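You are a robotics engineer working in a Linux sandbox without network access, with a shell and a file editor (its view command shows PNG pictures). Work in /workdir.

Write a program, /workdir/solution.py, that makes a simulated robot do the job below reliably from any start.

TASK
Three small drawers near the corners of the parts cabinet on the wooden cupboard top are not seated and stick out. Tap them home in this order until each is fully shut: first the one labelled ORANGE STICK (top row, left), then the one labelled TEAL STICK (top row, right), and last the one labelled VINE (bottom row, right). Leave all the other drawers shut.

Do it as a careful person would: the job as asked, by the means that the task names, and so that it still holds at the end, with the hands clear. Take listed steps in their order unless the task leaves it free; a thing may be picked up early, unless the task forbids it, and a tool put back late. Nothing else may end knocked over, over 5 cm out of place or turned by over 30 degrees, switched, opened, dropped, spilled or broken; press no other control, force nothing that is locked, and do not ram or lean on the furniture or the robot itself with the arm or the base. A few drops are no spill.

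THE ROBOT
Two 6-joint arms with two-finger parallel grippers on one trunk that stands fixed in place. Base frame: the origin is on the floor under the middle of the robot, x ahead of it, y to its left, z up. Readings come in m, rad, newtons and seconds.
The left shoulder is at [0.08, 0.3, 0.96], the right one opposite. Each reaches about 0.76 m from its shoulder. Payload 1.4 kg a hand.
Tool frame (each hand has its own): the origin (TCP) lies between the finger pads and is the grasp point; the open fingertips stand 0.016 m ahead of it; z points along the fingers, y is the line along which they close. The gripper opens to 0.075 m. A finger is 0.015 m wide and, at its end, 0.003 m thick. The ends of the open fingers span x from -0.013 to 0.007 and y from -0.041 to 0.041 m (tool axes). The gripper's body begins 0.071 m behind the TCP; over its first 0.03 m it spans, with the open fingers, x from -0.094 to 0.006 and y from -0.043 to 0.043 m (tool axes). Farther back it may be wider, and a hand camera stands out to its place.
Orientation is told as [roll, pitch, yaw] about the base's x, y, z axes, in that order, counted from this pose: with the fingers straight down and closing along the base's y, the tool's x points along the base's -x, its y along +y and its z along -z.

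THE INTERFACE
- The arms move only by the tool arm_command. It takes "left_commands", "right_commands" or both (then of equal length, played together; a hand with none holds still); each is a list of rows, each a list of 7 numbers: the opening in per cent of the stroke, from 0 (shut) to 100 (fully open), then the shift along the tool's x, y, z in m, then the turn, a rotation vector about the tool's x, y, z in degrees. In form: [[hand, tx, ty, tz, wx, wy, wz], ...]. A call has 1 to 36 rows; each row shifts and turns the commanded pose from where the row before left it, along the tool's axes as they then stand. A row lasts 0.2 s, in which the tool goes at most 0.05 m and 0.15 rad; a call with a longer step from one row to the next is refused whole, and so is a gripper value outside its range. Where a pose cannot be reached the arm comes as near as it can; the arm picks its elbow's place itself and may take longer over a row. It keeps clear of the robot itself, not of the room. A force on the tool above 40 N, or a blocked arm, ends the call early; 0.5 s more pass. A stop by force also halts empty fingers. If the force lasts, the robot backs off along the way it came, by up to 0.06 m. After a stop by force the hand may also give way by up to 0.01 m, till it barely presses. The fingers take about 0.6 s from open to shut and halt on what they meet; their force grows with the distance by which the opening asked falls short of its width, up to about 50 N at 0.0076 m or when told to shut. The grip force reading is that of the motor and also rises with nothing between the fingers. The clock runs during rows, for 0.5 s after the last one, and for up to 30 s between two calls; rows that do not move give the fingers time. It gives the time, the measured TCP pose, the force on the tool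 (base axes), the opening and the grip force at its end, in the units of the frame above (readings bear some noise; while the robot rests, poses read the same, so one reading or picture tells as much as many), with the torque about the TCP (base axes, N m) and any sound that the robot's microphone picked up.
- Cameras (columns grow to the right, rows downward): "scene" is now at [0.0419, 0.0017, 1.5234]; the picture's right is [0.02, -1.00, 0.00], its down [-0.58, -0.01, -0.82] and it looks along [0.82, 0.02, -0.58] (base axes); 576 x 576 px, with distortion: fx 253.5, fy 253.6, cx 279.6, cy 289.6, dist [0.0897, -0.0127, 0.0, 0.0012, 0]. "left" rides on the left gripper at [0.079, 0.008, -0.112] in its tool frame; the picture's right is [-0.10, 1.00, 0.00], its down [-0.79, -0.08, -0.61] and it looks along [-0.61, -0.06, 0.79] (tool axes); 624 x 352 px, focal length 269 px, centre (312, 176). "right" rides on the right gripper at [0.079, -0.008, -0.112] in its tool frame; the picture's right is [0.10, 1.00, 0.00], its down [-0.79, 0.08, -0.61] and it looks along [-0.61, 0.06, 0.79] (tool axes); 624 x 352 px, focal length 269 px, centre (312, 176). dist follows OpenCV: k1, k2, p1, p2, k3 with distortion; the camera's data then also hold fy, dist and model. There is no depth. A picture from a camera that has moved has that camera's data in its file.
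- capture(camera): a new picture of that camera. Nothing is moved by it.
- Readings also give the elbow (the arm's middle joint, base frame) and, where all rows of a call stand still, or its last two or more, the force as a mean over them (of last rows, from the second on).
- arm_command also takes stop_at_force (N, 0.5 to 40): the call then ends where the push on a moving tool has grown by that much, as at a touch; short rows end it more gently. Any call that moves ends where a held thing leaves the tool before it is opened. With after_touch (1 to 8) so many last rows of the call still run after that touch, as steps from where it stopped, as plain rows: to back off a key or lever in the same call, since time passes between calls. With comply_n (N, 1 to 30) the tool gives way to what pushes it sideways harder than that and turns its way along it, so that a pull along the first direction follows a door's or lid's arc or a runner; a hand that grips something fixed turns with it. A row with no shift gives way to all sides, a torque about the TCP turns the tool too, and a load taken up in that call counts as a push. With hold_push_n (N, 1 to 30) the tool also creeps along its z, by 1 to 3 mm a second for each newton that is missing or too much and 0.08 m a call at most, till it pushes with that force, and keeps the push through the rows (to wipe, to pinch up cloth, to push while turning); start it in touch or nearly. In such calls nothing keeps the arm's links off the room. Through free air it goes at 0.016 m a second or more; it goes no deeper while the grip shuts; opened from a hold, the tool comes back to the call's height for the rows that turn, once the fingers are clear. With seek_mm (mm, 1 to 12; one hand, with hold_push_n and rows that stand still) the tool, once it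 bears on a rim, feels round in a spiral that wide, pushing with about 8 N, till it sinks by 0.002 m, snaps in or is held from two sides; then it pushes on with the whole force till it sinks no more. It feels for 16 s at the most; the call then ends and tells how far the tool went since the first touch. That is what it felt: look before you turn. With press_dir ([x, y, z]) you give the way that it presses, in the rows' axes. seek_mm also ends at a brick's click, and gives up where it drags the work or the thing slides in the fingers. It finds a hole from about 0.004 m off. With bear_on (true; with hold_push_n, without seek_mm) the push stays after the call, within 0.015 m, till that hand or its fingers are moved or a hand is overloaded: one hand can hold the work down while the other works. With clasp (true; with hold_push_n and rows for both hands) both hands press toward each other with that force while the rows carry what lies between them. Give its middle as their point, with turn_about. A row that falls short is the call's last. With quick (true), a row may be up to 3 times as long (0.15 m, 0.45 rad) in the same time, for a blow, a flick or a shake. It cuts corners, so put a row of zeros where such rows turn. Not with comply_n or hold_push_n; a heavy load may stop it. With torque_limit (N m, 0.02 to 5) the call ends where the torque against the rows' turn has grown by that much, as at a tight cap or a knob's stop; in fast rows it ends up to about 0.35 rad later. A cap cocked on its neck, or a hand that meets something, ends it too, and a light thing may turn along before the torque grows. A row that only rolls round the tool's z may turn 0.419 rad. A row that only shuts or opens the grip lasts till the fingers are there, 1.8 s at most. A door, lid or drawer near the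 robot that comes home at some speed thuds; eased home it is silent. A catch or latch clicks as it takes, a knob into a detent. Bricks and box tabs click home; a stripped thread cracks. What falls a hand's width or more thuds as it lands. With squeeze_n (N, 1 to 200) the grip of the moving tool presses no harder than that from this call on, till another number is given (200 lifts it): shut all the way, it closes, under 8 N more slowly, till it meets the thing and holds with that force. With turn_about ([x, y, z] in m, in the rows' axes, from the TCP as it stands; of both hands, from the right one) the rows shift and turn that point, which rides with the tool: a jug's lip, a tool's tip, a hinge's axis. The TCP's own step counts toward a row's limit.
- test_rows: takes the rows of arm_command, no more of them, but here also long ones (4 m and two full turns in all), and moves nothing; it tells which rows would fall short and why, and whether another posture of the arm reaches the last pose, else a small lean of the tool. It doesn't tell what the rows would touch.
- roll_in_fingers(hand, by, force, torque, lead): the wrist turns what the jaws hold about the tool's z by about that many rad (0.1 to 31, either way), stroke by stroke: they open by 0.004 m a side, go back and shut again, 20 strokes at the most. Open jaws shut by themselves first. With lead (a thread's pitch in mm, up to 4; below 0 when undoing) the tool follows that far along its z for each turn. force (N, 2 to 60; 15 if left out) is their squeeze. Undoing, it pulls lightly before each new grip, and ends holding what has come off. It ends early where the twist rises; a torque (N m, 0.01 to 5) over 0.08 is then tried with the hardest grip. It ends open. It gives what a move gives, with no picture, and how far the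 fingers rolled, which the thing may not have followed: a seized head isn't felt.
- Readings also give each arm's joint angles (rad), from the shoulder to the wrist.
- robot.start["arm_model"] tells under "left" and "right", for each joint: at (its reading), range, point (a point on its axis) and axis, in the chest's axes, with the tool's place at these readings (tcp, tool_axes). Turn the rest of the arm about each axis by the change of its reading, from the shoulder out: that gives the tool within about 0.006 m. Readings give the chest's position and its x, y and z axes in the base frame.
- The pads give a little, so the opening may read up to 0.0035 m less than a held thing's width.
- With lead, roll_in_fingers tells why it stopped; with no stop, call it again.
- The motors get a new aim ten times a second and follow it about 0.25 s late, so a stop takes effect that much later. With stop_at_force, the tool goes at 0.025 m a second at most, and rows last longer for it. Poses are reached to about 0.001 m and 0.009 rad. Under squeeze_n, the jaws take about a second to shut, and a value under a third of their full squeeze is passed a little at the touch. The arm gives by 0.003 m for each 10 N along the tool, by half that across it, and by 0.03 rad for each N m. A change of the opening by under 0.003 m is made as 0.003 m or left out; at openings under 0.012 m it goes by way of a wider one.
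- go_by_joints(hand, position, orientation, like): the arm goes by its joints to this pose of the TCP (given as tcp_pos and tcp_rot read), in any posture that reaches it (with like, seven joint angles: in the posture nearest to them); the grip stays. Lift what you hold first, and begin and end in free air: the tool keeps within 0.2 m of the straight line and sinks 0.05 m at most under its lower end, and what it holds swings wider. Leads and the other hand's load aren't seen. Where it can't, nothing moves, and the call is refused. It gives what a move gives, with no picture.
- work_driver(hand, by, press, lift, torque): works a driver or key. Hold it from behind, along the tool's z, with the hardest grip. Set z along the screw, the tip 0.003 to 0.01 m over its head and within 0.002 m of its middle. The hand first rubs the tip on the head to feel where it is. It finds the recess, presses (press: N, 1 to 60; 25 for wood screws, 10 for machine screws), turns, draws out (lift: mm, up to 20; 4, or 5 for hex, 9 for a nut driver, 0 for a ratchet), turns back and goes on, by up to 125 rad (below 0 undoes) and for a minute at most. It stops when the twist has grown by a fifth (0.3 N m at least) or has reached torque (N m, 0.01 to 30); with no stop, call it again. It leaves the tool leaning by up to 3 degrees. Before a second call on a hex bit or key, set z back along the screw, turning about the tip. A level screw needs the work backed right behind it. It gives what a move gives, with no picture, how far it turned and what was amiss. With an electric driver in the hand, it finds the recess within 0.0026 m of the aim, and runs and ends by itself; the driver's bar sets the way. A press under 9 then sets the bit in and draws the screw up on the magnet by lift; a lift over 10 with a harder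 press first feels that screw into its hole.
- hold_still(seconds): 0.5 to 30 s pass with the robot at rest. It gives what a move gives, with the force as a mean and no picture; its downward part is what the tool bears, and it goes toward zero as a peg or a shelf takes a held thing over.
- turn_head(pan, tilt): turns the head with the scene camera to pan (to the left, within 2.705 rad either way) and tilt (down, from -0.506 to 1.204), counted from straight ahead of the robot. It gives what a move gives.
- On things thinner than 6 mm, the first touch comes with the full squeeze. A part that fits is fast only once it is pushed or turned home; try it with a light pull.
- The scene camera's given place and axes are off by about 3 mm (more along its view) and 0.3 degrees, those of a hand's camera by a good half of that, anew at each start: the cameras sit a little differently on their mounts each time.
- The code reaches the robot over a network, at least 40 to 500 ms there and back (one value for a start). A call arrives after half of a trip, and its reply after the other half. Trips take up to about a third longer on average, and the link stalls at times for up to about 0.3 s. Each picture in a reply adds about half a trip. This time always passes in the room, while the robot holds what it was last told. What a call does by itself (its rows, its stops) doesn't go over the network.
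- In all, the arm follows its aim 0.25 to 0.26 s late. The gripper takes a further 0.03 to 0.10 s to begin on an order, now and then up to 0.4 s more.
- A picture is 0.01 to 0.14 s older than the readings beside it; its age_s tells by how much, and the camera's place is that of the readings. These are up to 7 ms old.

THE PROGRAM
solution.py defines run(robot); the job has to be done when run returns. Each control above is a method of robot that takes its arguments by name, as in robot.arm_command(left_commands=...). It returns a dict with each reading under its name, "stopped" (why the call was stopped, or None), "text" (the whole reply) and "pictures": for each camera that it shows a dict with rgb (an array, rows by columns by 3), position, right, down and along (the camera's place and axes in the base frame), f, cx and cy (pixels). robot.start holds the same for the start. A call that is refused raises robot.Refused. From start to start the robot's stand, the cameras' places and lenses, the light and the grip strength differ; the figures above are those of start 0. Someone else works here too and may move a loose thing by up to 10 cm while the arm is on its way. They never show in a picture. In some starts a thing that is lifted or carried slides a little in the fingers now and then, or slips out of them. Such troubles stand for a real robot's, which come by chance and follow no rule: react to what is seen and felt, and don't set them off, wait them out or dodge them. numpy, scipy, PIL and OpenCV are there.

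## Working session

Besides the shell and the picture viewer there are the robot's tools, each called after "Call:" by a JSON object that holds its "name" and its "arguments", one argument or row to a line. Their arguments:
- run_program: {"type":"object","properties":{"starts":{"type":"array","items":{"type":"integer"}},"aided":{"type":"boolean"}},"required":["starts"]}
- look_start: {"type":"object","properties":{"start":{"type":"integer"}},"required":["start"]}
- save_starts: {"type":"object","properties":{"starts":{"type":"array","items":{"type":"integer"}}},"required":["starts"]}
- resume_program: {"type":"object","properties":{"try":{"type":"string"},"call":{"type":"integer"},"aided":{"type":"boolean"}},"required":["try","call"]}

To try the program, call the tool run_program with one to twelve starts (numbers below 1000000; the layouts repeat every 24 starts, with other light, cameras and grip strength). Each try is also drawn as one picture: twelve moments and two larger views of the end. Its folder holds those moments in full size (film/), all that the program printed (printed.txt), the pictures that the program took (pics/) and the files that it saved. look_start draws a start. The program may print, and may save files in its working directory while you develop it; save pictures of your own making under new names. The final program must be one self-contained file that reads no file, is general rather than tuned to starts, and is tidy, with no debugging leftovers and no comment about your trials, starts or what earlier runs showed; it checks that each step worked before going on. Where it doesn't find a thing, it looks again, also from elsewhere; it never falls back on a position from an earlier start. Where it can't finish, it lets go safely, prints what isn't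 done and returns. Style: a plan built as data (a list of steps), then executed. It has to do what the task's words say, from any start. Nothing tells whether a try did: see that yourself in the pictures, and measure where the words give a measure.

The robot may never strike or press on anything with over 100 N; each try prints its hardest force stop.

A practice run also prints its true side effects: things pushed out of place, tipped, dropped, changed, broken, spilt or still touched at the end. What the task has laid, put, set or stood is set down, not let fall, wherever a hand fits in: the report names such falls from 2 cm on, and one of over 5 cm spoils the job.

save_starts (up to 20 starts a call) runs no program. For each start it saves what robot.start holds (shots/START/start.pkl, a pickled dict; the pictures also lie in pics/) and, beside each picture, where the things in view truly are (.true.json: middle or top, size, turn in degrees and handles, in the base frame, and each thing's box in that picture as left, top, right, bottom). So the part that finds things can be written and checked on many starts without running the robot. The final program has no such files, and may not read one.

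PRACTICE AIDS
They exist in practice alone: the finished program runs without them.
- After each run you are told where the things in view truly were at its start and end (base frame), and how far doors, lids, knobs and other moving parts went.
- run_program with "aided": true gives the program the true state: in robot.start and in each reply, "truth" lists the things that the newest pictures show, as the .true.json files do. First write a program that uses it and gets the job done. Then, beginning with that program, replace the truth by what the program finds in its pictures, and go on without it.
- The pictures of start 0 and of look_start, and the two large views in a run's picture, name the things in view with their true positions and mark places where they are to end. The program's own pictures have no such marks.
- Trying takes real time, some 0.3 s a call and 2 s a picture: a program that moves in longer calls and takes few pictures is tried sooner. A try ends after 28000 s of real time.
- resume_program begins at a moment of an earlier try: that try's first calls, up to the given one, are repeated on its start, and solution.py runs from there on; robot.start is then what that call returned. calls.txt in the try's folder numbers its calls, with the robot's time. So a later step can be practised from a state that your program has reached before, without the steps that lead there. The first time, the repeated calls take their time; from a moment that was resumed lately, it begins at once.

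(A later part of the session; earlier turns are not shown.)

Call:
{"name": "run_program", "arguments": {
  "starts": [24000,24001,24003,24005,24006,24009,24011,24012,24013,24016,24019,24023]
}}

```text
start 24000: the program ran to its end; ended at 103 s after 38 calls; force stops 0; side effects: none; picture: runs/012_start24000/film.png
truly, at the start (base frame, m): orange stick drawer middle [0.666, 0.291, 1.224], slid to 0.06 (shut 0.0, open 0.15); teal stick drawer middle [0.666, -0.251, 1.224], slid to 0.06 (shut 0.0, open 0.15); vine drawer middle [0.666, -0.251, 0.927], slid to 0.06 (shut 0.0, open 0.15); toner drawer middle [0.533, 0.32, 0.755], slid to 0.0 (shut 0.0, open 0.27); tape drawer middle [0.533, -0.28, 0.755], slid to 0.0 (shut 0.0, open 0.27); ink cartridge middle [0.52, -0.46, 0.923], turned -90.0 degrees; charcoal stick middle [0.715, -0.246, 0.901], turned -91.0 degrees; stumps drawer middle [0.726, 0.291, 0.927], slid to 0.0 (shut 0.0, open 0.15); orange drawer middle [0.726, 0.291, 1.026], slid to 0.0 (shut 0.0, open 0.15); vinyl drawer middle [0.726, -0.432, 0.927], slid to 0.0 (shut 0.0, open 0.15); charcoal stick middle [0.747, -0.246, 0.901], turned -91.0 degrees; teal drawer middle [0.726, -0.251, 1.026], slid to 0.0 (shut 0.0, open 0.15)
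truly, at the end (base frame, m): orange stick drawer middle [0.726, 0.291, 1.224], slid to -0.0 (shut 0.0, open 0.15); teal stick drawer middle [0.726, -0.251, 1.224], slid to -0.0 (shut 0.0, open 0.15); vine drawer middle [0.726, -0.251, 0.927], slid to -0.0 (shut 0.0, open 0.15); ink cartridge middle [0.52, -0.46, 0.923], turned -90.0 degrees; toner drawer middle [0.533, 0.32, 0.755], slid to 0.0 (shut 0.0, open 0.27); tape drawer middle [0.533, -0.28, 0.755], slid to 0.0 (shut 0.0, open 0.27); teal drawer middle [0.726, -0.251, 1.026], slid to 0.0 (shut 0.0, open 0.15); orange drawer middle [0.726, 0.291, 1.026], slid to 0.0 (shut 0.0, open 0.15); stumps drawer middle [0.726, 0.291, 0.927], slid to 0.0 (shut 0.0, open 0.15); pink drawer middle [0.726, -0.251, 1.125], slid to -0.0 (shut 0.0, open 0.15); blue drawer middle [0.726, -0.432, 1.026], slid to 0.0 (shut 0.0, open 0.15); brown drawer middle [0.726, 0.291, 1.125], slid to -0.0 (shut 0.0, open 0.15)
truly, parts that move: orange stick drawer slides from 0 (shut) to 150 (open) mm: 60 at the start, -0 to 60 on the way, -0 at the end; teal stick drawer slides from 0 (shut) to 150 (open) mm: 60 at the start, -0 to 60 on the way, -0 at the end; vine drawer slides from 0 (shut) to 150 (open) mm: 60 at the start, -0 to 60 on the way, -0 at the end; toner drawer slides from 0 (shut) to 270 (open) mm: 0 at the start, 0 to 0 on the way, 0 at the end; tape drawer slides from 0 (shut) to 270 (open) mm: 0 at the start, 0 to 0 on the way, 0 at the end; stumps drawer slides from 0 (shut) to 150 (open) mm: 0 at the start, 0 to 0 on the way, 0 at the end; orange drawer slides from 0 (shut) to 150 (open) mm: 0 at the start, 0 to 0 on the way, 0 at the end; vinyl drawer slides from 0 (shut) to 150 (open) mm: 0 at the start, 0 to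 0 on the way, 0 at the end
All three drawers are home.

start 24001: the program ran to its end; ended at 93 s after 38 calls; force stops 0; side effects: none; picture: runs/012_start24001/film.png
truly, at the start (base frame, m): orange stick drawer middle [0.666, 0.241, 1.224], slid to 0.06 (shut 0.0, open 0.15); teal stick drawer middle [0.666, -0.301, 1.224], slid to 0.06 (shut 0.0, open 0.15); vine drawer middle [0.666, -0.301, 0.927], slid to 0.06 (shut 0.0, open 0.15); tape drawer middle [0.533, -0.33, 0.755], slid to 0.0 (shut 0.0, open 0.27); toner drawer middle [0.533, 0.27, 0.755], slid to 0.0 (shut 0.0, open 0.27); ink cartridge middle [0.52, -0.51, 0.923], turned -90.0 degrees; charcoal stick middle [0.715, -0.296, 0.901], turned -91.0 degrees; stumps drawer middle [0.726, 0.241, 0.927], slid to 0.0 (shut 0.0, open 0.15); dip pens drawer middle [0.726, 0.422, 0.927], slid to 0.0 (shut 0.0, open 0.15); charcoal stick middle [0.747, -0.296, 0.901], turned -91.0 degrees; teal drawer middle [0.726, -0.301, 1.026], slid to 0.0 (shut 0.0, open 0.15); orange drawer middle [0.726, 0.241, 1.026], slid to 0.0 (shut 0.0, open 0.15)
truly, at the end (base frame, m): orange stick drawer middle [0.726, 0.241, 1.224], slid to -0.0 (shut 0.0, open 0.15); teal stick drawer middle [0.726, -0.301, 1.224], slid to -0.0 (shut 0.0, open 0.15); vine drawer middle [0.726, -0.301, 0.927], slid to -0.0 (shut 0.0, open 0.15); ink cartridge middle [0.52, -0.51, 0.923], turned -90.0 degrees; tape drawer middle [0.533, -0.33, 0.755], slid to 0.0 (shut 0.0, open 0.27); toner drawer middle [0.533, 0.27, 0.755], slid to 0.0 (shut 0.0, open 0.27); teal drawer middle [0.726, -0.301, 1.026], slid to 0.0 (shut 0.0, open 0.15); orange drawer middle [0.726, 0.241, 1.026], slid to 0.0 (shut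 0.0, open 0.15); stumps drawer middle [0.726, 0.241, 0.927], slid to 0.0 (shut 0.0, open 0.15); pink drawer middle [0.726, -0.301, 1.125], slid to -0.0 (shut 0.0, open 0.15); red drawer middle [0.726, 0.422, 1.026], slid to 0.0 (shut 0.0, open 0.15)
truly, parts that move: orange stick drawer slides from 0 (shut) to 150 (open) mm: 60 at the start, -0 to 60 on the way, -0 at the end; teal stick drawer slides from 0 (shut) to 150 (open) mm: 60 at the start, -0 to 60 on the way, -0 at the end; vine drawer slides from 0 (shut) to 150 (open) mm: 60 at the start, -0 to 60 on the way, -0 at the end; tape drawer slides from 0 (shut) to 270 (open) mm: 0 at the start, 0 to 0 on the way, 0 at the end; toner drawer slides from 0 (shut) to 270 (open) mm: 0 at the start, 0 to 0 on the way, 0 at the end; stumps drawer slides from 0 (shut) to 150 (open) mm: 0 at the start, 0 to 0 on the way, 0 at the end; dip pens drawer slides from 0 (shut) to 150 (open) mm: 0 at the start, 0 to 0 on the way, 0 at the end; teal drawer slides from 0 (shut) to 150 (open) mm: 0 at the start, 0 to 0 on the way, 0 at the end
All three drawers are home.

start 24003: the program ran to its end; ended at 98 s after 38 calls; force stops 0; side effects: none; picture: runs/012_start24003/film.png
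truly, at the start (base frame, m): orange stick drawer middle [0.666, 0.291, 1.224], slid to 0.06 (shut 0.0, open 0.15); teal stick drawer middle [0.666, -0.251, 1.224], slid to 0.06 (shut 0.0, open 0.15); vine drawer middle [0.666, -0.251, 0.927], slid to 0.06 (shut 0.0, open 0.15); tape drawer middle [0.533, -0.28, 0.755], slid to 0.0 (shut 0.0, open 0.27); toner drawer middle [0.533, 0.32, 0.755], slid to 0.0 (shut 0.0, open 0.27); ink cartridge middle [0.52, -0.46, 0.923], turned -90.0 degrees; charcoal stick middle [0.715, -0.246, 0.901], turned -91.0 degrees; stumps drawer middle [0.726, 0.291, 0.927], slid to 0.0 (shut 0.0, open 0.15); vinyl drawer middle [0.726, -0.432, 0.927], slid to 0.0 (shut 0.0, open 0.15); orange drawer middle [0.726, 0.291, 1.026], slid to 0.0 (shut 0.0, open 0.15); charcoal stick middle [0.747, -0.246, 0.901], turned -91.0 degrees; teal drawer middle [0.726, -0.251, 1.026], slid to 0.0 (shut 0.0, open 0.15)
truly, at the end (base frame, m): orange stick drawer middle [0.726, 0.291, 1.224], slid to -0.0 (shut 0.0, open 0.15); teal stick drawer middle [0.726, -0.251, 1.224], slid to -0.0 (shut 0.0, open 0.15); vine drawer middle [0.726, -0.251, 0.927], slid to -0.0 (shut 0.0, open 0.15); ink cartridge middle [0.52, -0.46, 0.923], turned -90.0 degrees; toner drawer middle [0.533, 0.32, 0.755], slid to 0.0 (shut 0.0, open 0.27); tape drawer middle [0.533, -0.28, 0.755], slid to 0.0 (shut 0.0, open 0.27); teal drawer middle [0.726, -0.251, 1.026], slid to 0.0 (shut 0.0, open 0.15); orange drawer middle [0.726, 0.291, 1.026], slid to 0.0 (shut 0.0, open 0.15); stumps drawer middle [0.726, 0.291, 0.927], slid to 0.0 (shut 0.0, open 0.15); pink drawer middle [0.726, -0.251, 1.125], slid to -0.0 (shut 0.0, open 0.15); blue drawer middle [0.726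, -0.432, 1.026], slid to 0.0 (shut 0.0, open 0.15); brown drawer middle [0.726, 0.291, 1.125], slid to -0.0 (shut 0.0, open 0.15)
truly, parts that move: orange stick drawer slides from 0 (shut) to 150 (open) mm: 60 at the start, -0 to 60 on the way, -0 at the end; teal stick drawer slides from 0 (shut) to 150 (open) mm: 60 at the start, -0 to 60 on the way, -0 at the end; vine drawer slides from 0 (shut) to 150 (open) mm: 60 at the start, -0 to 60 on the way, -0 at the end; tape drawer slides from 0 (shut) to 270 (open) mm: 0 at the start, 0 to 0 on the way, 0 at the end; toner drawer slides from 0 (shut) to 270 (open) mm: 0 at the start, 0 to 0 on the way, 0 at the end; stumps drawer slides from 0 (shut) to 150 (open) mm: 0 at the start, 0 to 0 on the way, 0 at the end; vinyl drawer slides from 0 (shut) to 150 (open) mm: 0 at the start, 0 to 0 on the way, 0 at the end; orange drawer slides from 0 (shut) to 150 (open) mm: 0 at the start, 0 to 0 on the way, 0 at the end
All three drawers are home.

start 24005: the program ran to its end; ended at 91 s after 38 calls; force stops 0; side effects: none; picture: runs/012_start24005/film.png
truly, at the start (base frame, m): orange stick drawer middle [0.666, 0.191, 1.224], slid to 0.06 (shut 0.0, open 0.15); teal stick drawer middle [0.666, -0.351, 1.224], slid to 0.06 (shut 0.0, open 0.15); vine drawer middle [0.666, -0.351, 0.927], slid to 0.06 (shut 0.0, open 0.15); toner drawer middle [0.533, 0.22, 0.755], slid to 0.0 (shut 0.0, open 0.27); tape drawer middle [0.533, -0.38, 0.755], slid to 0.0 (shut 0.0, open 0.27); ink cartridge middle [0.52, -0.56, 0.923], turned -90.0 degrees; charcoal stick middle [0.715, -0.346, 0.901], turned -91.0 degrees; dip pens drawer middle [0.726, 0.372, 0.927], slid to 0.0 (shut 0.0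, open 0.15); stumps drawer middle [0.726, 0.191, 0.927], slid to 0.0 (shut 0.0, open 0.15); wedges drawer middle [0.726, -0.17, 0.927], slid to 0.0 (shut 0.0, open 0.15); charcoal stick middle [0.747, -0.346, 0.901], turned -91.0 degrees; teal drawer middle [0.726, -0.351, 1.026], slid to 0.0 (shut 0.0, open 0.15); red drawer middle [0.726, 0.372, 1.026], slid to 0.0 (shut 0.0, open 0.15)
truly, at the end (base frame, m): orange stick drawer middle [0.726, 0.191, 1.224], slid to -0.0 (shut 0.0, open 0.15); teal stick drawer middle [0.726, -0.351, 1.224], slid to -0.0 (shut 0.0, open 0.15); vine drawer middle [0.726, -0.351, 0.927], slid to -0.0 (shut 0.0, open 0.15); tape drawer middle [0.533, -0.38, 0.755], slid to 0.0 (shut 0.0, open 0.27); toner drawer middle [0.533, 0.22, 0.755], slid to 0.0 (shut 0.0, open 0.27); ink cartridge middle [0.52, -0.56, 0.923], turned -90.0 degrees; teal drawer middle [0.726, -0.351, 1.026], slid to 0.0 (shut 0.0, open 0.15); red drawer middle [0.726, 0.372, 1.026], slid to 0.0 (shut 0.0, open 0.15); dip pens drawer middle [0.726, 0.372, 0.927], slid to 0.0 (shut 0.0, open 0.15); orange drawer middle [0.726, 0.191, 1.026], slid to 0.0 (shut 0.0, open 0.15); green drawer middle [0.726, -0.17, 1.026], slid to 0.0 (shut 0.0, open 0.15); pink drawer middle [0.726, -0.351, 1.125], slid to 0.0 (shut 0.0, open 0.15)
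truly, parts that move: orange stick drawer slides from 0 (shut) to 150 (open) mm: 60 at the start, -0 to 60 on the way, -0 at the end; teal stick drawer slides from 0 (shut) to 150 (open) mm: 60 at the start, -0 to 60 on the way, -0 at the end; vine drawer slides from 0 (shut) to 150 (open) mm: 60 at the start, -0 to 60 on the way, -0 at the end; toner drawer slides from 0 (shut) to 270 (open) mm: 0 at the start, 0 to 0 on the way, 0 at the end; tape drawer slides from 0 (shut) to 270 (open) mm: 0 at the start, 0 to 0 on the way, 0 at the end; dip pens drawer slides from 0 (shut) to 150 (open) mm: 0 at the start, 0 to 0 on the way, 0 at the end; stumps drawer slides from 0 (shut) to 150 (open) mm: 0 at the start, 0 to 0 on the way, 0 at the end; wedges drawer slides from 0 (shut) to 150 (open) mm: 0 at the start, 0 to 0 on the way, 0 at the end
All three drawers are home.

start 24006: the program ran to its end; ended at 97 s after 38 calls; force stops 0; side effects: none; picture: runs/012_start24006/film.png
truly, at the start (base frame, m): orange stick drawer middle [0.666, 0.291, 1.224], slid to 0.06 (shut 0.0, open 0.15); teal stick drawer middle [0.666, -0.251, 1.224], slid to 0.06 (shut 0.0, open 0.15); vine drawer middle [0.666, -0.251, 0.927], slid to 0.06 (shut 0.0, open 0.15); tape drawer middle [0.533, -0.28, 0.755], slid to 0.0 (shut 0.0, open 0.27); toner drawer middle [0.533, 0.32, 0.755], slid to 0.0 (shut 0.0, open 0.27); ink cartridge middle [0.52, -0.46, 0.923], turned -90.0 degrees; charcoal stick middle [0.715, -0.246, 0.901], turned -91.0 degrees; stumps drawer middle [0.726, 0.291, 0.927], slid to 0.0 (shut 0.0, open 0.15); vinyl drawer middle [0.726, -0.432, 0.927], slid to 0.0 (shut 0.0, open 0.15); orange drawer middle [0.726, 0.291, 1.026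], slid to 0.0 (shut 0.0, open 0.15); charcoal stick middle [0.747, -0.246, 0.901], turned -91.0 degrees; teal drawer middle [0.726, -0.251, 1.026], slid to 0.0 (shut 0.0, open 0.15)
truly, at the end (base frame, m): orange stick drawer middle [0.726, 0.291, 1.224], slid to -0.0 (shut 0.0, open 0.15); teal stick drawer middle [0.726, -0.251, 1.224], slid to -0.0 (shut 0.0, open 0.15); vine drawer middle [0.726, -0.251, 0.927], slid to -0.0 (shut 0.0, open 0.15); ink cartridge middle [0.52, -0.46, 0.923], turned -90.0 degrees; toner drawer middle [0.533, 0.32, 0.755], slid to 0.0 (shut 0.0, open 0.27); tape drawer middle [0.533, -0.28, 0.755], slid to 0.0 (shut 0.0, open 0.27); orange drawer middle [0.726, 0.291, 1.026], slid to 0.0 (shut 0.0, open 0.15); teal drawer middle [0.726, -0.251, 1.026], slid to 0.0 (shut 0.0, open 0.15); stumps drawer middle [0.726, 0.291, 0.927], slid to 0.0 (shut 0.0, open 0.15); brown drawer middle [0.726, 0.291, 1.125], slid to -0.0 (shut 0.0, open 0.15); blue drawer middle [0.726, -0.432, 1.026], slid to 0.0 (shut 0.0, open 0.15); pink drawer middle [0.726, -0.251, 1.125], slid to -0.0 (shut 0.0, open 0.15)
truly, parts that move: orange stick drawer slides from 0 (shut) to 150 (open) mm: 60 at the start, -0 to 60 on the way, -0 at the end; teal stick drawer slides from 0 (shut) to 150 (open) mm: 60 at the start, -0 to 60 on the way, -0 at the end; vine drawer slides from 0 (shut) to 150 (open) mm: 60 at the start, -0 to 60 on the way, -0 at the end; tape drawer slides from 0 (shut) to 270 (open) mm: 0 at the start, 0 to 0 on the way, 0 at the end; toner drawer slides from 0 (shut) to 270 (open) mm: 0 at the start, 0 to 0 on the way, 0 at the end; stumps drawer slides from 0 (shut) to 150 (open) mm: 0 at the start, 0 to 0 on the way, 0 at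 the end; vinyl drawer slides from 0 (shut) to 150 (open) mm: 0 at the start, 0 to 0 on the way, 0 at the end; orange drawer slides from 0 (shut) to 150 (open) mm: 0 at the start, 0 to 0 on the way, 0 at the end
All three drawers are home.

start 24009: the program ran to its end; ended at 89 s after 38 calls; force stops 0; side effects: none; picture: runs/012_start24009/film.png
truly, at the start (base frame, m): orange stick drawer middle [0.666, 0.291, 1.224], slid to 0.06 (shut 0.0, open 0.15); teal stick drawer middle [0.666, -0.251, 1.224], slid to 0.06 (shut 0.0, open 0.15); vine drawer middle [0.666, -0.251, 0.927], slid to 0.06 (shut 0.0, open 0.15); tape drawer middle [0.533, -0.28, 0.755], slid to 0.0 (shut 0.0, open 0.27); toner drawer middle [0.533, 0.32, 0.755], slid to 0.0 (shut 0.0, open 0.27); ink cartridge middle [0.52, -0.46, 0.923], turned -90.0 degrees; charcoal stick middle [0.715, -0.246, 0.901], turned -91.0 degrees; stumps drawer middle [0.726, 0.291, 0.927], slid to 0.0 (shut 0.0, open 0.15); vinyl drawer middle [0.726, -0.432, 0.927], slid to 0.0 (shut 0.0, open 0.15); orange drawer middle [0.726, 0.291, 1.026], slid to 0.0 (shut 0.0, open 0.15); charcoal stick middle [0.747, -0.246, 0.901], turned -91.0 degrees; teal drawer middle [0.726, -0.251, 1.026], slid to 0.0 (shut 0.0, open 0.15)
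truly, at the end (base frame, m): orange stick drawer middle [0.726, 0.291, 1.224], slid to -0.0 (shut 0.0, open 0.15); teal stick drawer middle [0.726, -0.251, 1.224], slid to -0.0 (shut 0.0, open 0.15); vine drawer middle [0.726, -0.251, 0.927], slid to -0.0 (shut 0.0, open 0.15); ink cartridge middle [0.52, -0.46, 0.923], turned -90.0 degrees; tape drawer middle [0.533, -0.28, 0.755], slid to 0.0 (shut 0.0, open 0.27); toner drawer middle [0.533, 0.32, 0.755], slid to 0.0 (shut 0.0, open 0.27); teal drawer middle [0.726, -0.251, 1.026], slid to 0.0 (shut 0.0, open 0.15); orange drawer middle [0.726, 0.291, 1.026], slid to 0.0 (shut 0.0, open 0.15); stumps drawer middle [0.726, 0.291, 0.927], slid to 0.0 (shut 0.0, open 0.15); blue drawer middle [0.726, -0.432, 1.026], slid to 0.0 (shut 0.0, open 0.15); pink drawer middle [0.726, -0.251, 1.125], slid to -0.0 (shut 0.0, open 0.15); brown drawer middle [0.726, 0.291, 1.125], slid to -0.0 (shut 0.0, open 0.15)
truly, parts that move: orange stick drawer slides from 0 (shut) to 150 (open) mm: 60 at the start, -0 to 60 on the way, -0 at the end; teal stick drawer slides from 0 (shut) to 150 (open) mm: 60 at the start, -0 to 60 on the way, -0 at the end; vine drawer slides from 0 (shut) to 150 (open) mm: 60 at the start, -0 to 60 on the way, -0 at the end; tape drawer slides from 0 (shut) to 270 (open) mm: 0 at the start, 0 to 0 on the way, 0 at the end; toner drawer slides from 0 (shut) to 270 (open) mm: 0 at the start, 0 to 0 on the way, 0 at the end; stumps drawer slides from 0 (shut) to 150 (open) mm: 0 at the start, 0 to 0 on the way, 0 at the end; vinyl drawer slides from 0 (shut) to 150 (open) mm: 0 at the start, 0 to 0 on the way, 0 at the end; orange drawer slides from 0 (shut) to 150 (open) mm: 0 at the start, 0 to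 0 on the way, 0 at the end
All three drawers are home.

start 24011: the program ran to its end; ended at 97 s after 38 calls; force stops 0; side effects: none; picture: runs/012_start24011/film.png
truly, at the start (base frame, m): orange stick drawer middle [0.666, 0.191, 1.224], slid to 0.06 (shut 0.0, open 0.15); teal stick drawer middle [0.666, -0.351, 1.224], slid to 0.06 (shut 0.0, open 0.15); vine drawer middle [0.666, -0.351, 0.927], slid to 0.06 (shut 0.0, open 0.15); tape drawer middle [0.533, -0.38, 0.755], slid to 0.0 (shut 0.0, open 0.27); toner drawer middle [0.533, 0.22, 0.755], slid to 0.0 (shut 0.0, open 0.27); ink cartridge middle [0.52, -0.56, 0.923], turned -90.0 degrees; charcoal stick middle [0.715, -0.346, 0.901], turned -91.0 degrees; dip pens drawer middle [0.726, 0.372, 0.927], slid to 0.0 (shut 0.0, open 0.15); stumps drawer middle [0.726, 0.191, 0.927], slid to 0.0 (shut 0.0, open 0.15); wedges drawer middle [0.726, -0.17, 0.927], slid to 0.0 (shut 0.0, open 0.15); charcoal stick middle [0.747, -0.346, 0.901], turned -91.0 degrees; teal drawer middle [0.726, -0.351, 1.026], slid to 0.0 (shut 0.0, open 0.15)
truly, at the end (base frame, m): orange stick drawer middle [0.726, 0.191, 1.224], slid to -0.0 (shut 0.0, open 0.15); teal stick drawer middle [0.726, -0.351, 1.224], slid to -0.0 (shut 0.0, open 0.15); vine drawer middle [0.726, -0.351, 0.927], slid to -0.0 (shut 0.0, open 0.15); tape drawer middle [0.533, -0.38, 0.755], slid to 0.0 (shut 0.0, open 0.27); ink cartridge middle [0.52, -0.56, 0.923], turned -90.0 degrees; toner drawer middle [0.533, 0.22, 0.755], slid to 0.0 (shut 0.0, open 0.27); teal drawer middle [0.726, -0.351, 1.026], slid to 0.0 (shut 0.0, open 0.15); red drawer middle [0.726, 0.372, 1.026], slid to 0.0 (shut 0.0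, open 0.15); dip pens drawer middle [0.726, 0.372, 0.927], slid to 0.0 (shut 0.0, open 0.15); green drawer middle [0.726, -0.17, 1.026], slid to 0.0 (shut 0.0, open 0.15); orange drawer middle [0.726, 0.191, 1.026], slid to 0.0 (shut 0.0, open 0.15); pink drawer middle [0.726, -0.351, 1.125], slid to -0.0 (shut 0.0, open 0.15); wedges drawer middle [0.726, -0.17, 0.927], slid to 0.0 (shut 0.0, open 0.15)
truly, parts that move: orange stick drawer slides from 0 (shut) to 150 (open) mm: 60 at the start, -0 to 60 on the way, -0 at the end; teal stick drawer slides from 0 (shut) to 150 (open) mm: 60 at the start, -0 to 60 on the way, -0 at the end; vine drawer slides from 0 (shut) to 150 (open) mm: 60 at the start, -0 to 60 on the way, -0 at the end; tape drawer slides from 0 (shut) to 270 (open) mm: 0 at the start, 0 to 0 on the way, 0 at the end; toner drawer slides from 0 (shut) to 270 (open) mm: 0 at the start, 0 to 0 on the way, 0 at the end; dip pens drawer slides from 0 (shut) to 150 (open) mm: 0 at the start, 0 to 0 on the way, 0 at the end; stumps drawer slides from 0 (shut) to 150 (open) mm: 0 at the start, 0 to 0 on the way, 0 at the end; wedges drawer slides from 0 (shut) to 150 (open) mm: 0 at the start, 0 to 0 on the way, 0 at the end
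All three drawers are home.

start 24012: the program ran to its end; ended at 90 s after 38 calls; force stops 0; side effects: none; picture: runs/012_start24012/film.png
truly, at the start (base frame, m): orange stick drawer middle [0.666, 0.241, 1.224], slid to 0.06 (shut 0.0, open 0.15); teal stick drawer middle [0.666, -0.301, 1.224], slid to 0.06 (shut 0.0, open 0.15); vine drawer middle [0.666, -0.301, 0.927], slid to 0.06 (shut 0.0, open 0.15); tape drawer middle [0.533, -0.33, 0.755], slid to 0.0 (shut 0.0, open 0.27); toner drawer middle [0.533, 0.27, 0.755], slid to 0.0 (shut 0.0, open 0.27); ink cartridge middle [0.52, -0.51, 0.923], turned -90.0 degrees; charcoal stick middle [0.715, -0.296, 0.901], turned -91.0 degrees; stumps drawer middle [0.726, 0.241, 0.927], slid to 0.0 (shut 0.0, open 0.15); dip pens drawer middle [0.726, 0.422, 0.927], slid to 0.0 (shut 0.0, open 0.15); charcoal stick middle [0.747, -0.296, 0.901], turned -91.0 degrees; teal drawer middle [0.726, -0.301, 1.026], slid to 0.0 (shut 0.0, open 0.15); orange drawer middle [0.726, 0.241, 1.026], slid to 0.0 (shut 0.0, open 0.15)
truly, at the end (base frame, m): orange stick drawer middle [0.726, 0.241, 1.224], slid to -0.0 (shut 0.0, open 0.15); teal stick drawer middle [0.726, -0.301, 1.224], slid to -0.0 (shut 0.0, open 0.15); vine drawer middle [0.726, -0.301, 0.927], slid to -0.0 (shut 0.0, open 0.15); ink cartridge middle [0.52, -0.51, 0.923], turned -90.0 degrees; toner drawer middle [0.533, 0.27, 0.755], slid to 0.0 (shut 0.0, open 0.27); tape drawer middle [0.533, -0.33, 0.755], slid to 0.0 (shut 0.0, open 0.27); teal drawer middle [0.726, -0.301, 1.026], slid to 0.0 (shut 0.0, open 0.15); orange drawer middle [0.726, 0.241, 1.026], slid to 0.0 (shut 0.0, open 0.15); stumps drawer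 middle [0.726, 0.241, 0.927], slid to 0.0 (shut 0.0, open 0.15); pink drawer middle [0.726, -0.301, 1.125], slid to -0.0 (shut 0.0, open 0.15); red drawer middle [0.726, 0.422, 1.026], slid to 0.0 (shut 0.0, open 0.15)
truly, parts that move: orange stick drawer slides from 0 (shut) to 150 (open) mm: 60 at the start, -0 to 60 on the way, -0 at the end; teal stick drawer slides from 0 (shut) to 150 (open) mm: 60 at the start, -0 to 60 on the way, -0 at the end; vine drawer slides from 0 (shut) to 150 (open) mm: 60 at the start, -0 to 60 on the way, -0 at the end; tape drawer slides from 0 (shut) to 270 (open) mm: 0 at the start, 0 to 0 on the way, 0 at the end; toner drawer slides from 0 (shut) to 270 (open) mm: 0 at the start, 0 to 0 on the way, 0 at the end; stumps drawer slides from 0 (shut) to 150 (open) mm: 0 at the start, 0 to 0 on the way, 0 at the end; dip pens drawer slides from 0 (shut) to 150 (open) mm: 0 at the start, 0 to 0 on the way, 0 at the end; teal drawer slides from 0 (shut) to 150 (open) mm: 0 at the start, 0 to 0 on the way, 0 at the end
All three drawers are home.

start 24013: the program ran to its end; ended at 92 s after 38 calls; force stops 0; side effects: none; picture: runs/012_start24013/film.png
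truly, at the start (base frame, m): orange stick drawer middle [0.666, 0.191, 1.224], slid to 0.06 (shut 0.0, open 0.15); teal stick drawer middle [0.666, -0.351, 1.224], slid to 0.06 (shut 0.0, open 0.15); vine drawer middle [0.666, -0.351, 0.927], slid to 0.06 (shut 0.0, open 0.15); tape drawer middle [0.533, -0.38, 0.755], slid to 0.0 (shut 0.0, open 0.27); toner drawer middle [0.533, 0.22, 0.755], slid to 0.0 (shut 0.0, open 0.27); ink cartridge middle [0.52, -0.56, 0.923], turned -90.0 degrees; charcoal stick middle [0.715, -0.346, 0.901], turned -91.0 degrees; dip pens drawer middle [0.726, 0.372, 0.927], slid to 0.0 (shut 0.0, open 0.15); stumps drawer middle [0.726, 0.191, 0.927], slid to 0.0 (shut 0.0, open 0.15); wedges drawer middle [0.726, -0.17, 0.927], slid to 0.0 (shut 0.0, open 0.15); charcoal stick middle [0.747, -0.346, 0.901], turned -91.0 degrees; teal drawer middle [0.726, -0.351, 1.026], slid to 0.0 (shut 0.0, open 0.15); red drawer middle [0.726, 0.372, 1.026], slid to 0.0 (shut 0.0, open 0.15)
truly, at the end (base frame, m): orange stick drawer middle [0.726, 0.191, 1.224], slid to -0.0 (shut 0.0, open 0.15); teal stick drawer middle [0.726, -0.351, 1.224], slid to -0.0 (shut 0.0, open 0.15); vine drawer middle [0.726, -0.351, 0.927], slid to -0.0 (shut 0.0, open 0.15); tape drawer middle [0.533, -0.38, 0.755], slid to 0.0 (shut 0.0, open 0.27); toner drawer middle [0.533, 0.22, 0.755], slid to 0.0 (shut 0.0, open 0.27); ink cartridge middle [0.52, -0.56, 0.923], turned -90.0 degrees; teal drawer middle [0.726, -0.351, 1.026], slid to 0.0 (shut 0.0, open 0.15); red drawer middle [0.726, 0.372, 1.026], slid to 0.0 (shut 0.0, open 0.15); dip pens drawer middle [0.726, 0.372, 0.927], slid to 0.0 (shut 0.0, open 0.15); green drawer middle [0.726,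 -0.17, 1.026], slid to 0.0 (shut 0.0, open 0.15); orange drawer middle [0.726, 0.191, 1.026], slid to 0.0 (shut 0.0, open 0.15); pink drawer middle [0.726, -0.351, 1.125], slid to -0.0 (shut 0.0, open 0.15); stumps drawer middle [0.726, 0.191, 0.927], slid to 0.0 (shut 0.0, open 0.15); wedges drawer middle [0.726, -0.17, 0.927], slid to 0.0 (shut 0.0, open 0.15)
truly, parts that move: orange stick drawer slides from 0 (shut) to 150 (open) mm: 60 at the start, -0 to 60 on the way, -0 at the end; teal stick drawer slides from 0 (shut) to 150 (open) mm: 60 at the start, -0 to 60 on the way, -0 at the end; vine drawer slides from 0 (shut) to 150 (open) mm: 60 at the start, -0 to 60 on the way, -0 at the end; tape drawer slides from 0 (shut) to 270 (open) mm: 0 at the start, 0 to 0 on the way, 0 at the end; toner drawer slides from 0 (shut) to 270 (open) mm: 0 at the start, 0 to 0 on the way, 0 at the end; dip pens drawer slides from 0 (shut) to 150 (open) mm: 0 at the start, 0 to 0 on the way, 0 at the end; stumps drawer slides from 0 (shut) to 150 (open) mm: 0 at the start, 0 to 0 on the way, 0 at the end; wedges drawer slides from 0 (shut) to 150 (open) mm: 0 at the start, 0 to 0 on the way, 0 at the end
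All three drawers are home.

start 24016: the program ran to its end; ended at 100 s after 38 calls; force stops 0; side effects: none; picture: runs/012_start24016/film.png
truly, at the start (base frame, m): orange stick drawer middle [0.666, 0.241, 1.224], slid to 0.06 (shut 0.0, open 0.15); teal stick drawer middle [0.666, -0.301, 1.224], slid to 0.06 (shut 0.0, open 0.15); vine drawer middle [0.666, -0.301, 0.927], slid to 0.06 (shut 0.0, open 0.15); tape drawer middle [0.533, -0.33, 0.755], slid to 0.0 (shut 0.0, open 0.27); toner drawer middle [0.533, 0.27, 0.755], slid to 0.0 (shut 0.0, open 0.27); ink cartridge middle [0.52, -0.51, 0.923], turned -90.0 degrees; charcoal stick middle [0.715, -0.296, 0.901], turned -91.0 degrees; stumps drawer middle [0.726, 0.241, 0.927], slid to 0.0 (shut 0.0, open 0.15); dip pens drawer middle [0.726, 0.422, 0.927], slid to 0.0 (shut 0.0, open 0.15); charcoal stick middle [0.747, -0.296, 0.901], turned -91.0 degrees; teal drawer middle [0.726, -0.301, 1.026], slid to 0.0 (shut 0.0, open 0.15); orange drawer middle [0.726, 0.241, 1.026], slid to 0.0 (shut 0.0, open 0.15)
truly, at the end (base frame, m): orange stick drawer middle [0.726, 0.241, 1.224], slid to -0.0 (shut 0.0, open 0.15); teal stick drawer middle [0.726, -0.301, 1.224], slid to -0.0 (shut 0.0, open 0.15); vine drawer middle [0.726, -0.301, 0.927], slid to -0.0 (shut 0.0, open 0.15); ink cartridge middle [0.52, -0.51, 0.923], turned -90.0 degrees; toner drawer middle [0.533, 0.27, 0.755], slid to 0.0 (shut 0.0, open 0.27); tape drawer middle [0.533, -0.33, 0.755], slid to 0.0 (shut 0.0, open 0.27); teal drawer middle [0.726, -0.301, 1.026], slid to 0.0 (shut 0.0, open 0.15); orange drawer middle [0.726, 0.241, 1.026], slid to 0.0 (shut 0.0, open 0.15); stumps drawer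 middle [0.726, 0.241, 0.927], slid to 0.0 (shut 0.0, open 0.15); pink drawer middle [0.726, -0.301, 1.125], slid to -0.0 (shut 0.0, open 0.15); red drawer middle [0.726, 0.422, 1.026], slid to 0.0 (shut 0.0, open 0.15); dip pens drawer middle [0.726, 0.422, 0.927], slid to 0.0 (shut 0.0, open 0.15)
truly, parts that move: orange stick drawer slides from 0 (shut) to 150 (open) mm: 60 at the start, -0 to 60 on the way, -0 at the end; teal stick drawer slides from 0 (shut) to 150 (open) mm: 60 at the start, -0 to 60 on the way, -0 at the end; vine drawer slides from 0 (shut) to 150 (open) mm: 60 at the start, -0 to 60 on the way, -0 at the end; tape drawer slides from 0 (shut) to 270 (open) mm: 0 at the start, 0 to 0 on the way, 0 at the end; toner drawer slides from 0 (shut) to 270 (open) mm: 0 at the start, 0 to 0 on the way, 0 at the end; stumps drawer slides from 0 (shut) to 150 (open) mm: 0 at the start, 0 to 0 on the way, 0 at the end; dip pens drawer slides from 0 (shut) to 150 (open) mm: 0 at the start, 0 to 0 on the way, 0 at the end; teal drawer slides from 0 (shut) to 150 (open) mm: 0 at the start, 0 to 0 on the way, 0 at the end
All three drawers are home.

start 24019: the program ran to its end; ended at 89 s after 38 calls; force stops 0; side effects: none; picture: runs/012_start24019/film.png
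truly, at the start (base frame, m): orange stick drawer middle [0.666, 0.191, 1.224], slid to 0.06 (shut 0.0, open 0.15); teal stick drawer middle [0.666, -0.351, 1.224], slid to 0.06 (shut 0.0, open 0.15); vine drawer middle [0.666, -0.351, 0.927], slid to 0.06 (shut 0.0, open 0.15); tape drawer middle [0.533, -0.38, 0.755], slid to 0.0 (shut 0.0, open 0.27); toner drawer middle [0.533, 0.22, 0.755], slid to 0.0 (shut 0.0, open 0.27); ink cartridge middle [0.52, -0.56, 0.923], turned -90.0 degrees; charcoal stick middle [0.715, -0.346, 0.901], turned -91.0 degrees; dip pens drawer middle [0.726, 0.372, 0.927], slid to 0.0 (shut 0.0, open 0.15); stumps drawer middle [0.726, 0.191, 0.927], slid to 0.0 (shut 0.0, open 0.15); wedges drawer middle [0.726, -0.17, 0.927], slid to 0.0 (shut 0.0, open 0.15); charcoal stick middle [0.747, -0.346, 0.901], turned -91.0 degrees; teal drawer middle [0.726, -0.351, 1.026], slid to 0.0 (shut 0.0, open 0.15)
truly, at the end (base frame, m): orange stick drawer middle [0.726, 0.191, 1.224], slid to -0.0 (shut 0.0, open 0.15); teal stick drawer middle [0.726, -0.351, 1.224], slid to -0.0 (shut 0.0, open 0.15); vine drawer middle [0.726, -0.351, 0.927], slid to -0.0 (shut 0.0, open 0.15); tape drawer middle [0.533, -0.38, 0.755], slid to 0.0 (shut 0.0, open 0.27); ink cartridge middle [0.52, -0.56, 0.923], turned -90.0 degrees; toner drawer middle [0.533, 0.22, 0.755], slid to 0.0 (shut 0.0, open 0.27); teal drawer middle [0.726, -0.351, 1.026], slid to 0.0 (shut 0.0, open 0.15); red drawer middle [0.726, 0.372, 1.026], slid to 0.0 (shut 0.0, open 0.15); green drawer middle [0.726, -0.17, 1.026], slid to 0.0 (shut 0.0, open 0.15); pink drawer middle [0.726, -0.351, 1.125], slid to 0.0 (shut 0.0, open 0.15); orange drawer middle [0.726,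 0.191, 1.026], slid to 0.0 (shut 0.0, open 0.15); dip pens drawer middle [0.726, 0.372, 0.927], slid to 0.0 (shut 0.0, open 0.15)
truly, parts that move: orange stick drawer slides from 0 (shut) to 150 (open) mm: 60 at the start, -0 to 60 on the way, -0 at the end; teal stick drawer slides from 0 (shut) to 150 (open) mm: 60 at the start, -0 to 60 on the way, -0 at the end; vine drawer slides from 0 (shut) to 150 (open) mm: 60 at the start, -0 to 60 on the way, -0 at the end; tape drawer slides from 0 (shut) to 270 (open) mm: 0 at the start, 0 to 0 on the way, 0 at the end; toner drawer slides from 0 (shut) to 270 (open) mm: 0 at the start, 0 to 0 on the way, 0 at the end; dip pens drawer slides from 0 (shut) to 150 (open) mm: 0 at the start, 0 to 0 on the way, 0 at the end; stumps drawer slides from 0 (shut) to 150 (open) mm: 0 at the start, 0 to 0 on the way, 0 at the end; wedges drawer slides from 0 (shut) to 150 (open) mm: 0 at the start, 0 to 0 on the way, 0 at the end
All three drawers are home.

start 24023: the program ran to its end; ended at 94 s after 38 calls; force stops 0; side effects: none; picture: runs/012_start24023/film.png
truly, at the start (base frame, m): orange stick drawer middle [0.666, 0.191, 1.224], slid to 0.06 (shut 0.0, open 0.15); teal stick drawer middle [0.666, -0.351, 1.224], slid to 0.06 (shut 0.0, open 0.15); vine drawer middle [0.666, -0.351, 0.927], slid to 0.06 (shut 0.0, open 0.15); tape drawer middle [0.533, -0.38, 0.755], slid to 0.0 (shut 0.0, open 0.27); toner drawer middle [0.533, 0.22, 0.755], slid to 0.0 (shut 0.0, open 0.27); ink cartridge middle [0.52, -0.56, 0.923], turned -90.0 degrees; charcoal stick middle [0.715, -0.346, 0.901], turned -91.0 degrees; dip pens drawer middle [0.726, 0.372, 0.927], slid to 0.0 (shut 0.0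, open 0.15); stumps drawer middle [0.726, 0.191, 0.927], slid to 0.0 (shut 0.0, open 0.15); wedges drawer middle [0.726, -0.17, 0.927], slid to 0.0 (shut 0.0, open 0.15); charcoal stick middle [0.747, -0.346, 0.901], turned -91.0 degrees; teal drawer middle [0.726, -0.351, 1.026], slid to 0.0 (shut 0.0, open 0.15); red drawer middle [0.726, 0.372, 1.026], slid to 0.0 (shut 0.0, open 0.15)
truly, at the end (base frame, m): orange stick drawer middle [0.726, 0.191, 1.224], slid to -0.0 (shut 0.0, open 0.15); teal stick drawer middle [0.726, -0.351, 1.224], slid to -0.0 (shut 0.0, open 0.15); vine drawer middle [0.726, -0.351, 0.927], slid to -0.0 (shut 0.0, open 0.15); tape drawer middle [0.533, -0.38, 0.755], slid to 0.0 (shut 0.0, open 0.27); toner drawer middle [0.533, 0.22, 0.755], slid to 0.0 (shut 0.0, open 0.27); ink cartridge middle [0.52, -0.56, 0.923], turned -90.0 degrees; teal drawer middle [0.726, -0.351, 1.026], slid to 0.0 (shut 0.0, open 0.15); red drawer middle [0.726, 0.372, 1.026], slid to 0.0 (shut 0.0, open 0.15); dip pens drawer middle [0.726, 0.372, 0.927], slid to 0.0 (shut 0.0, open 0.15); orange drawer middle [0.726, 0.191, 1.026], slid to 0.0 (shut 0.0, open 0.15); green drawer middle [0.726, -0.17, 1.026], slid to 0.0 (shut 0.0, open 0.15); stumps drawer middle [0.726, 0.191, 0.927], slid to 0.0 (shut 0.0, open 0.15); pink drawer middle [0.726, -0.351, 1.125], slid to -0.0 (shut 0.0, open 0.15); wedges drawer middle [0.726, -0.17, 0.927], slid to 0.0 (shut 0.0, open 0.15)
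truly, parts that move: orange stick drawer slides from 0 (shut) to 150 (open) mm: 60 at the start, -0 to 60 on the way, -0 at the end; teal stick drawer slides from 0 (shut) to 150 (open) mm: 60 at the start, -0 to 60 on the way, -0 at the end; vine drawer slides from 0 (shut) to 150 (open) mm: 60 at the start, -0 to 60 on the way, -0 at the end; tape drawer slides from 0 (shut) to 270 (open) mm: 0 at the start, 0 to 0 on the way, 0 at the end; toner drawer slides from 0 (shut) to 270 (open) mm: 0 at the start, 0 to 0 on the way, 0 at the end; dip pens drawer slides from 0 (shut) to 150 (open) mm: 0 at the start, 0 to 0 on the way, 0 at the end; stumps drawer slides from 0 (shut) to 150 (open) mm: 0 at the start, 0 to 0 on the way, 0 at the end; wedges drawer slides from 0 (shut) to 150 (open) mm: 0 at the start, 0 to 0 on the way, 0 at the end
All three drawers are home.
```

```bash
cd /workdir && ls runs | tail -15 && ls -la solution.py && wc -l solution.py && ls runs/*start24000*
```

```text
010_start707
010_start808
010_start909
012_start24000
012_start24001
012_start24003
012_start24005
012_start24006
012_start24009
012_start24011
012_start24012
012_start24013
012_start24016
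012_start24019
012_start24023
-rw-r--r-- 1 agent agent 22625 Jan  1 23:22 solution.py
494 solution.py
calls.txt
film
film.png
pics
printed.txt
solution.py
```

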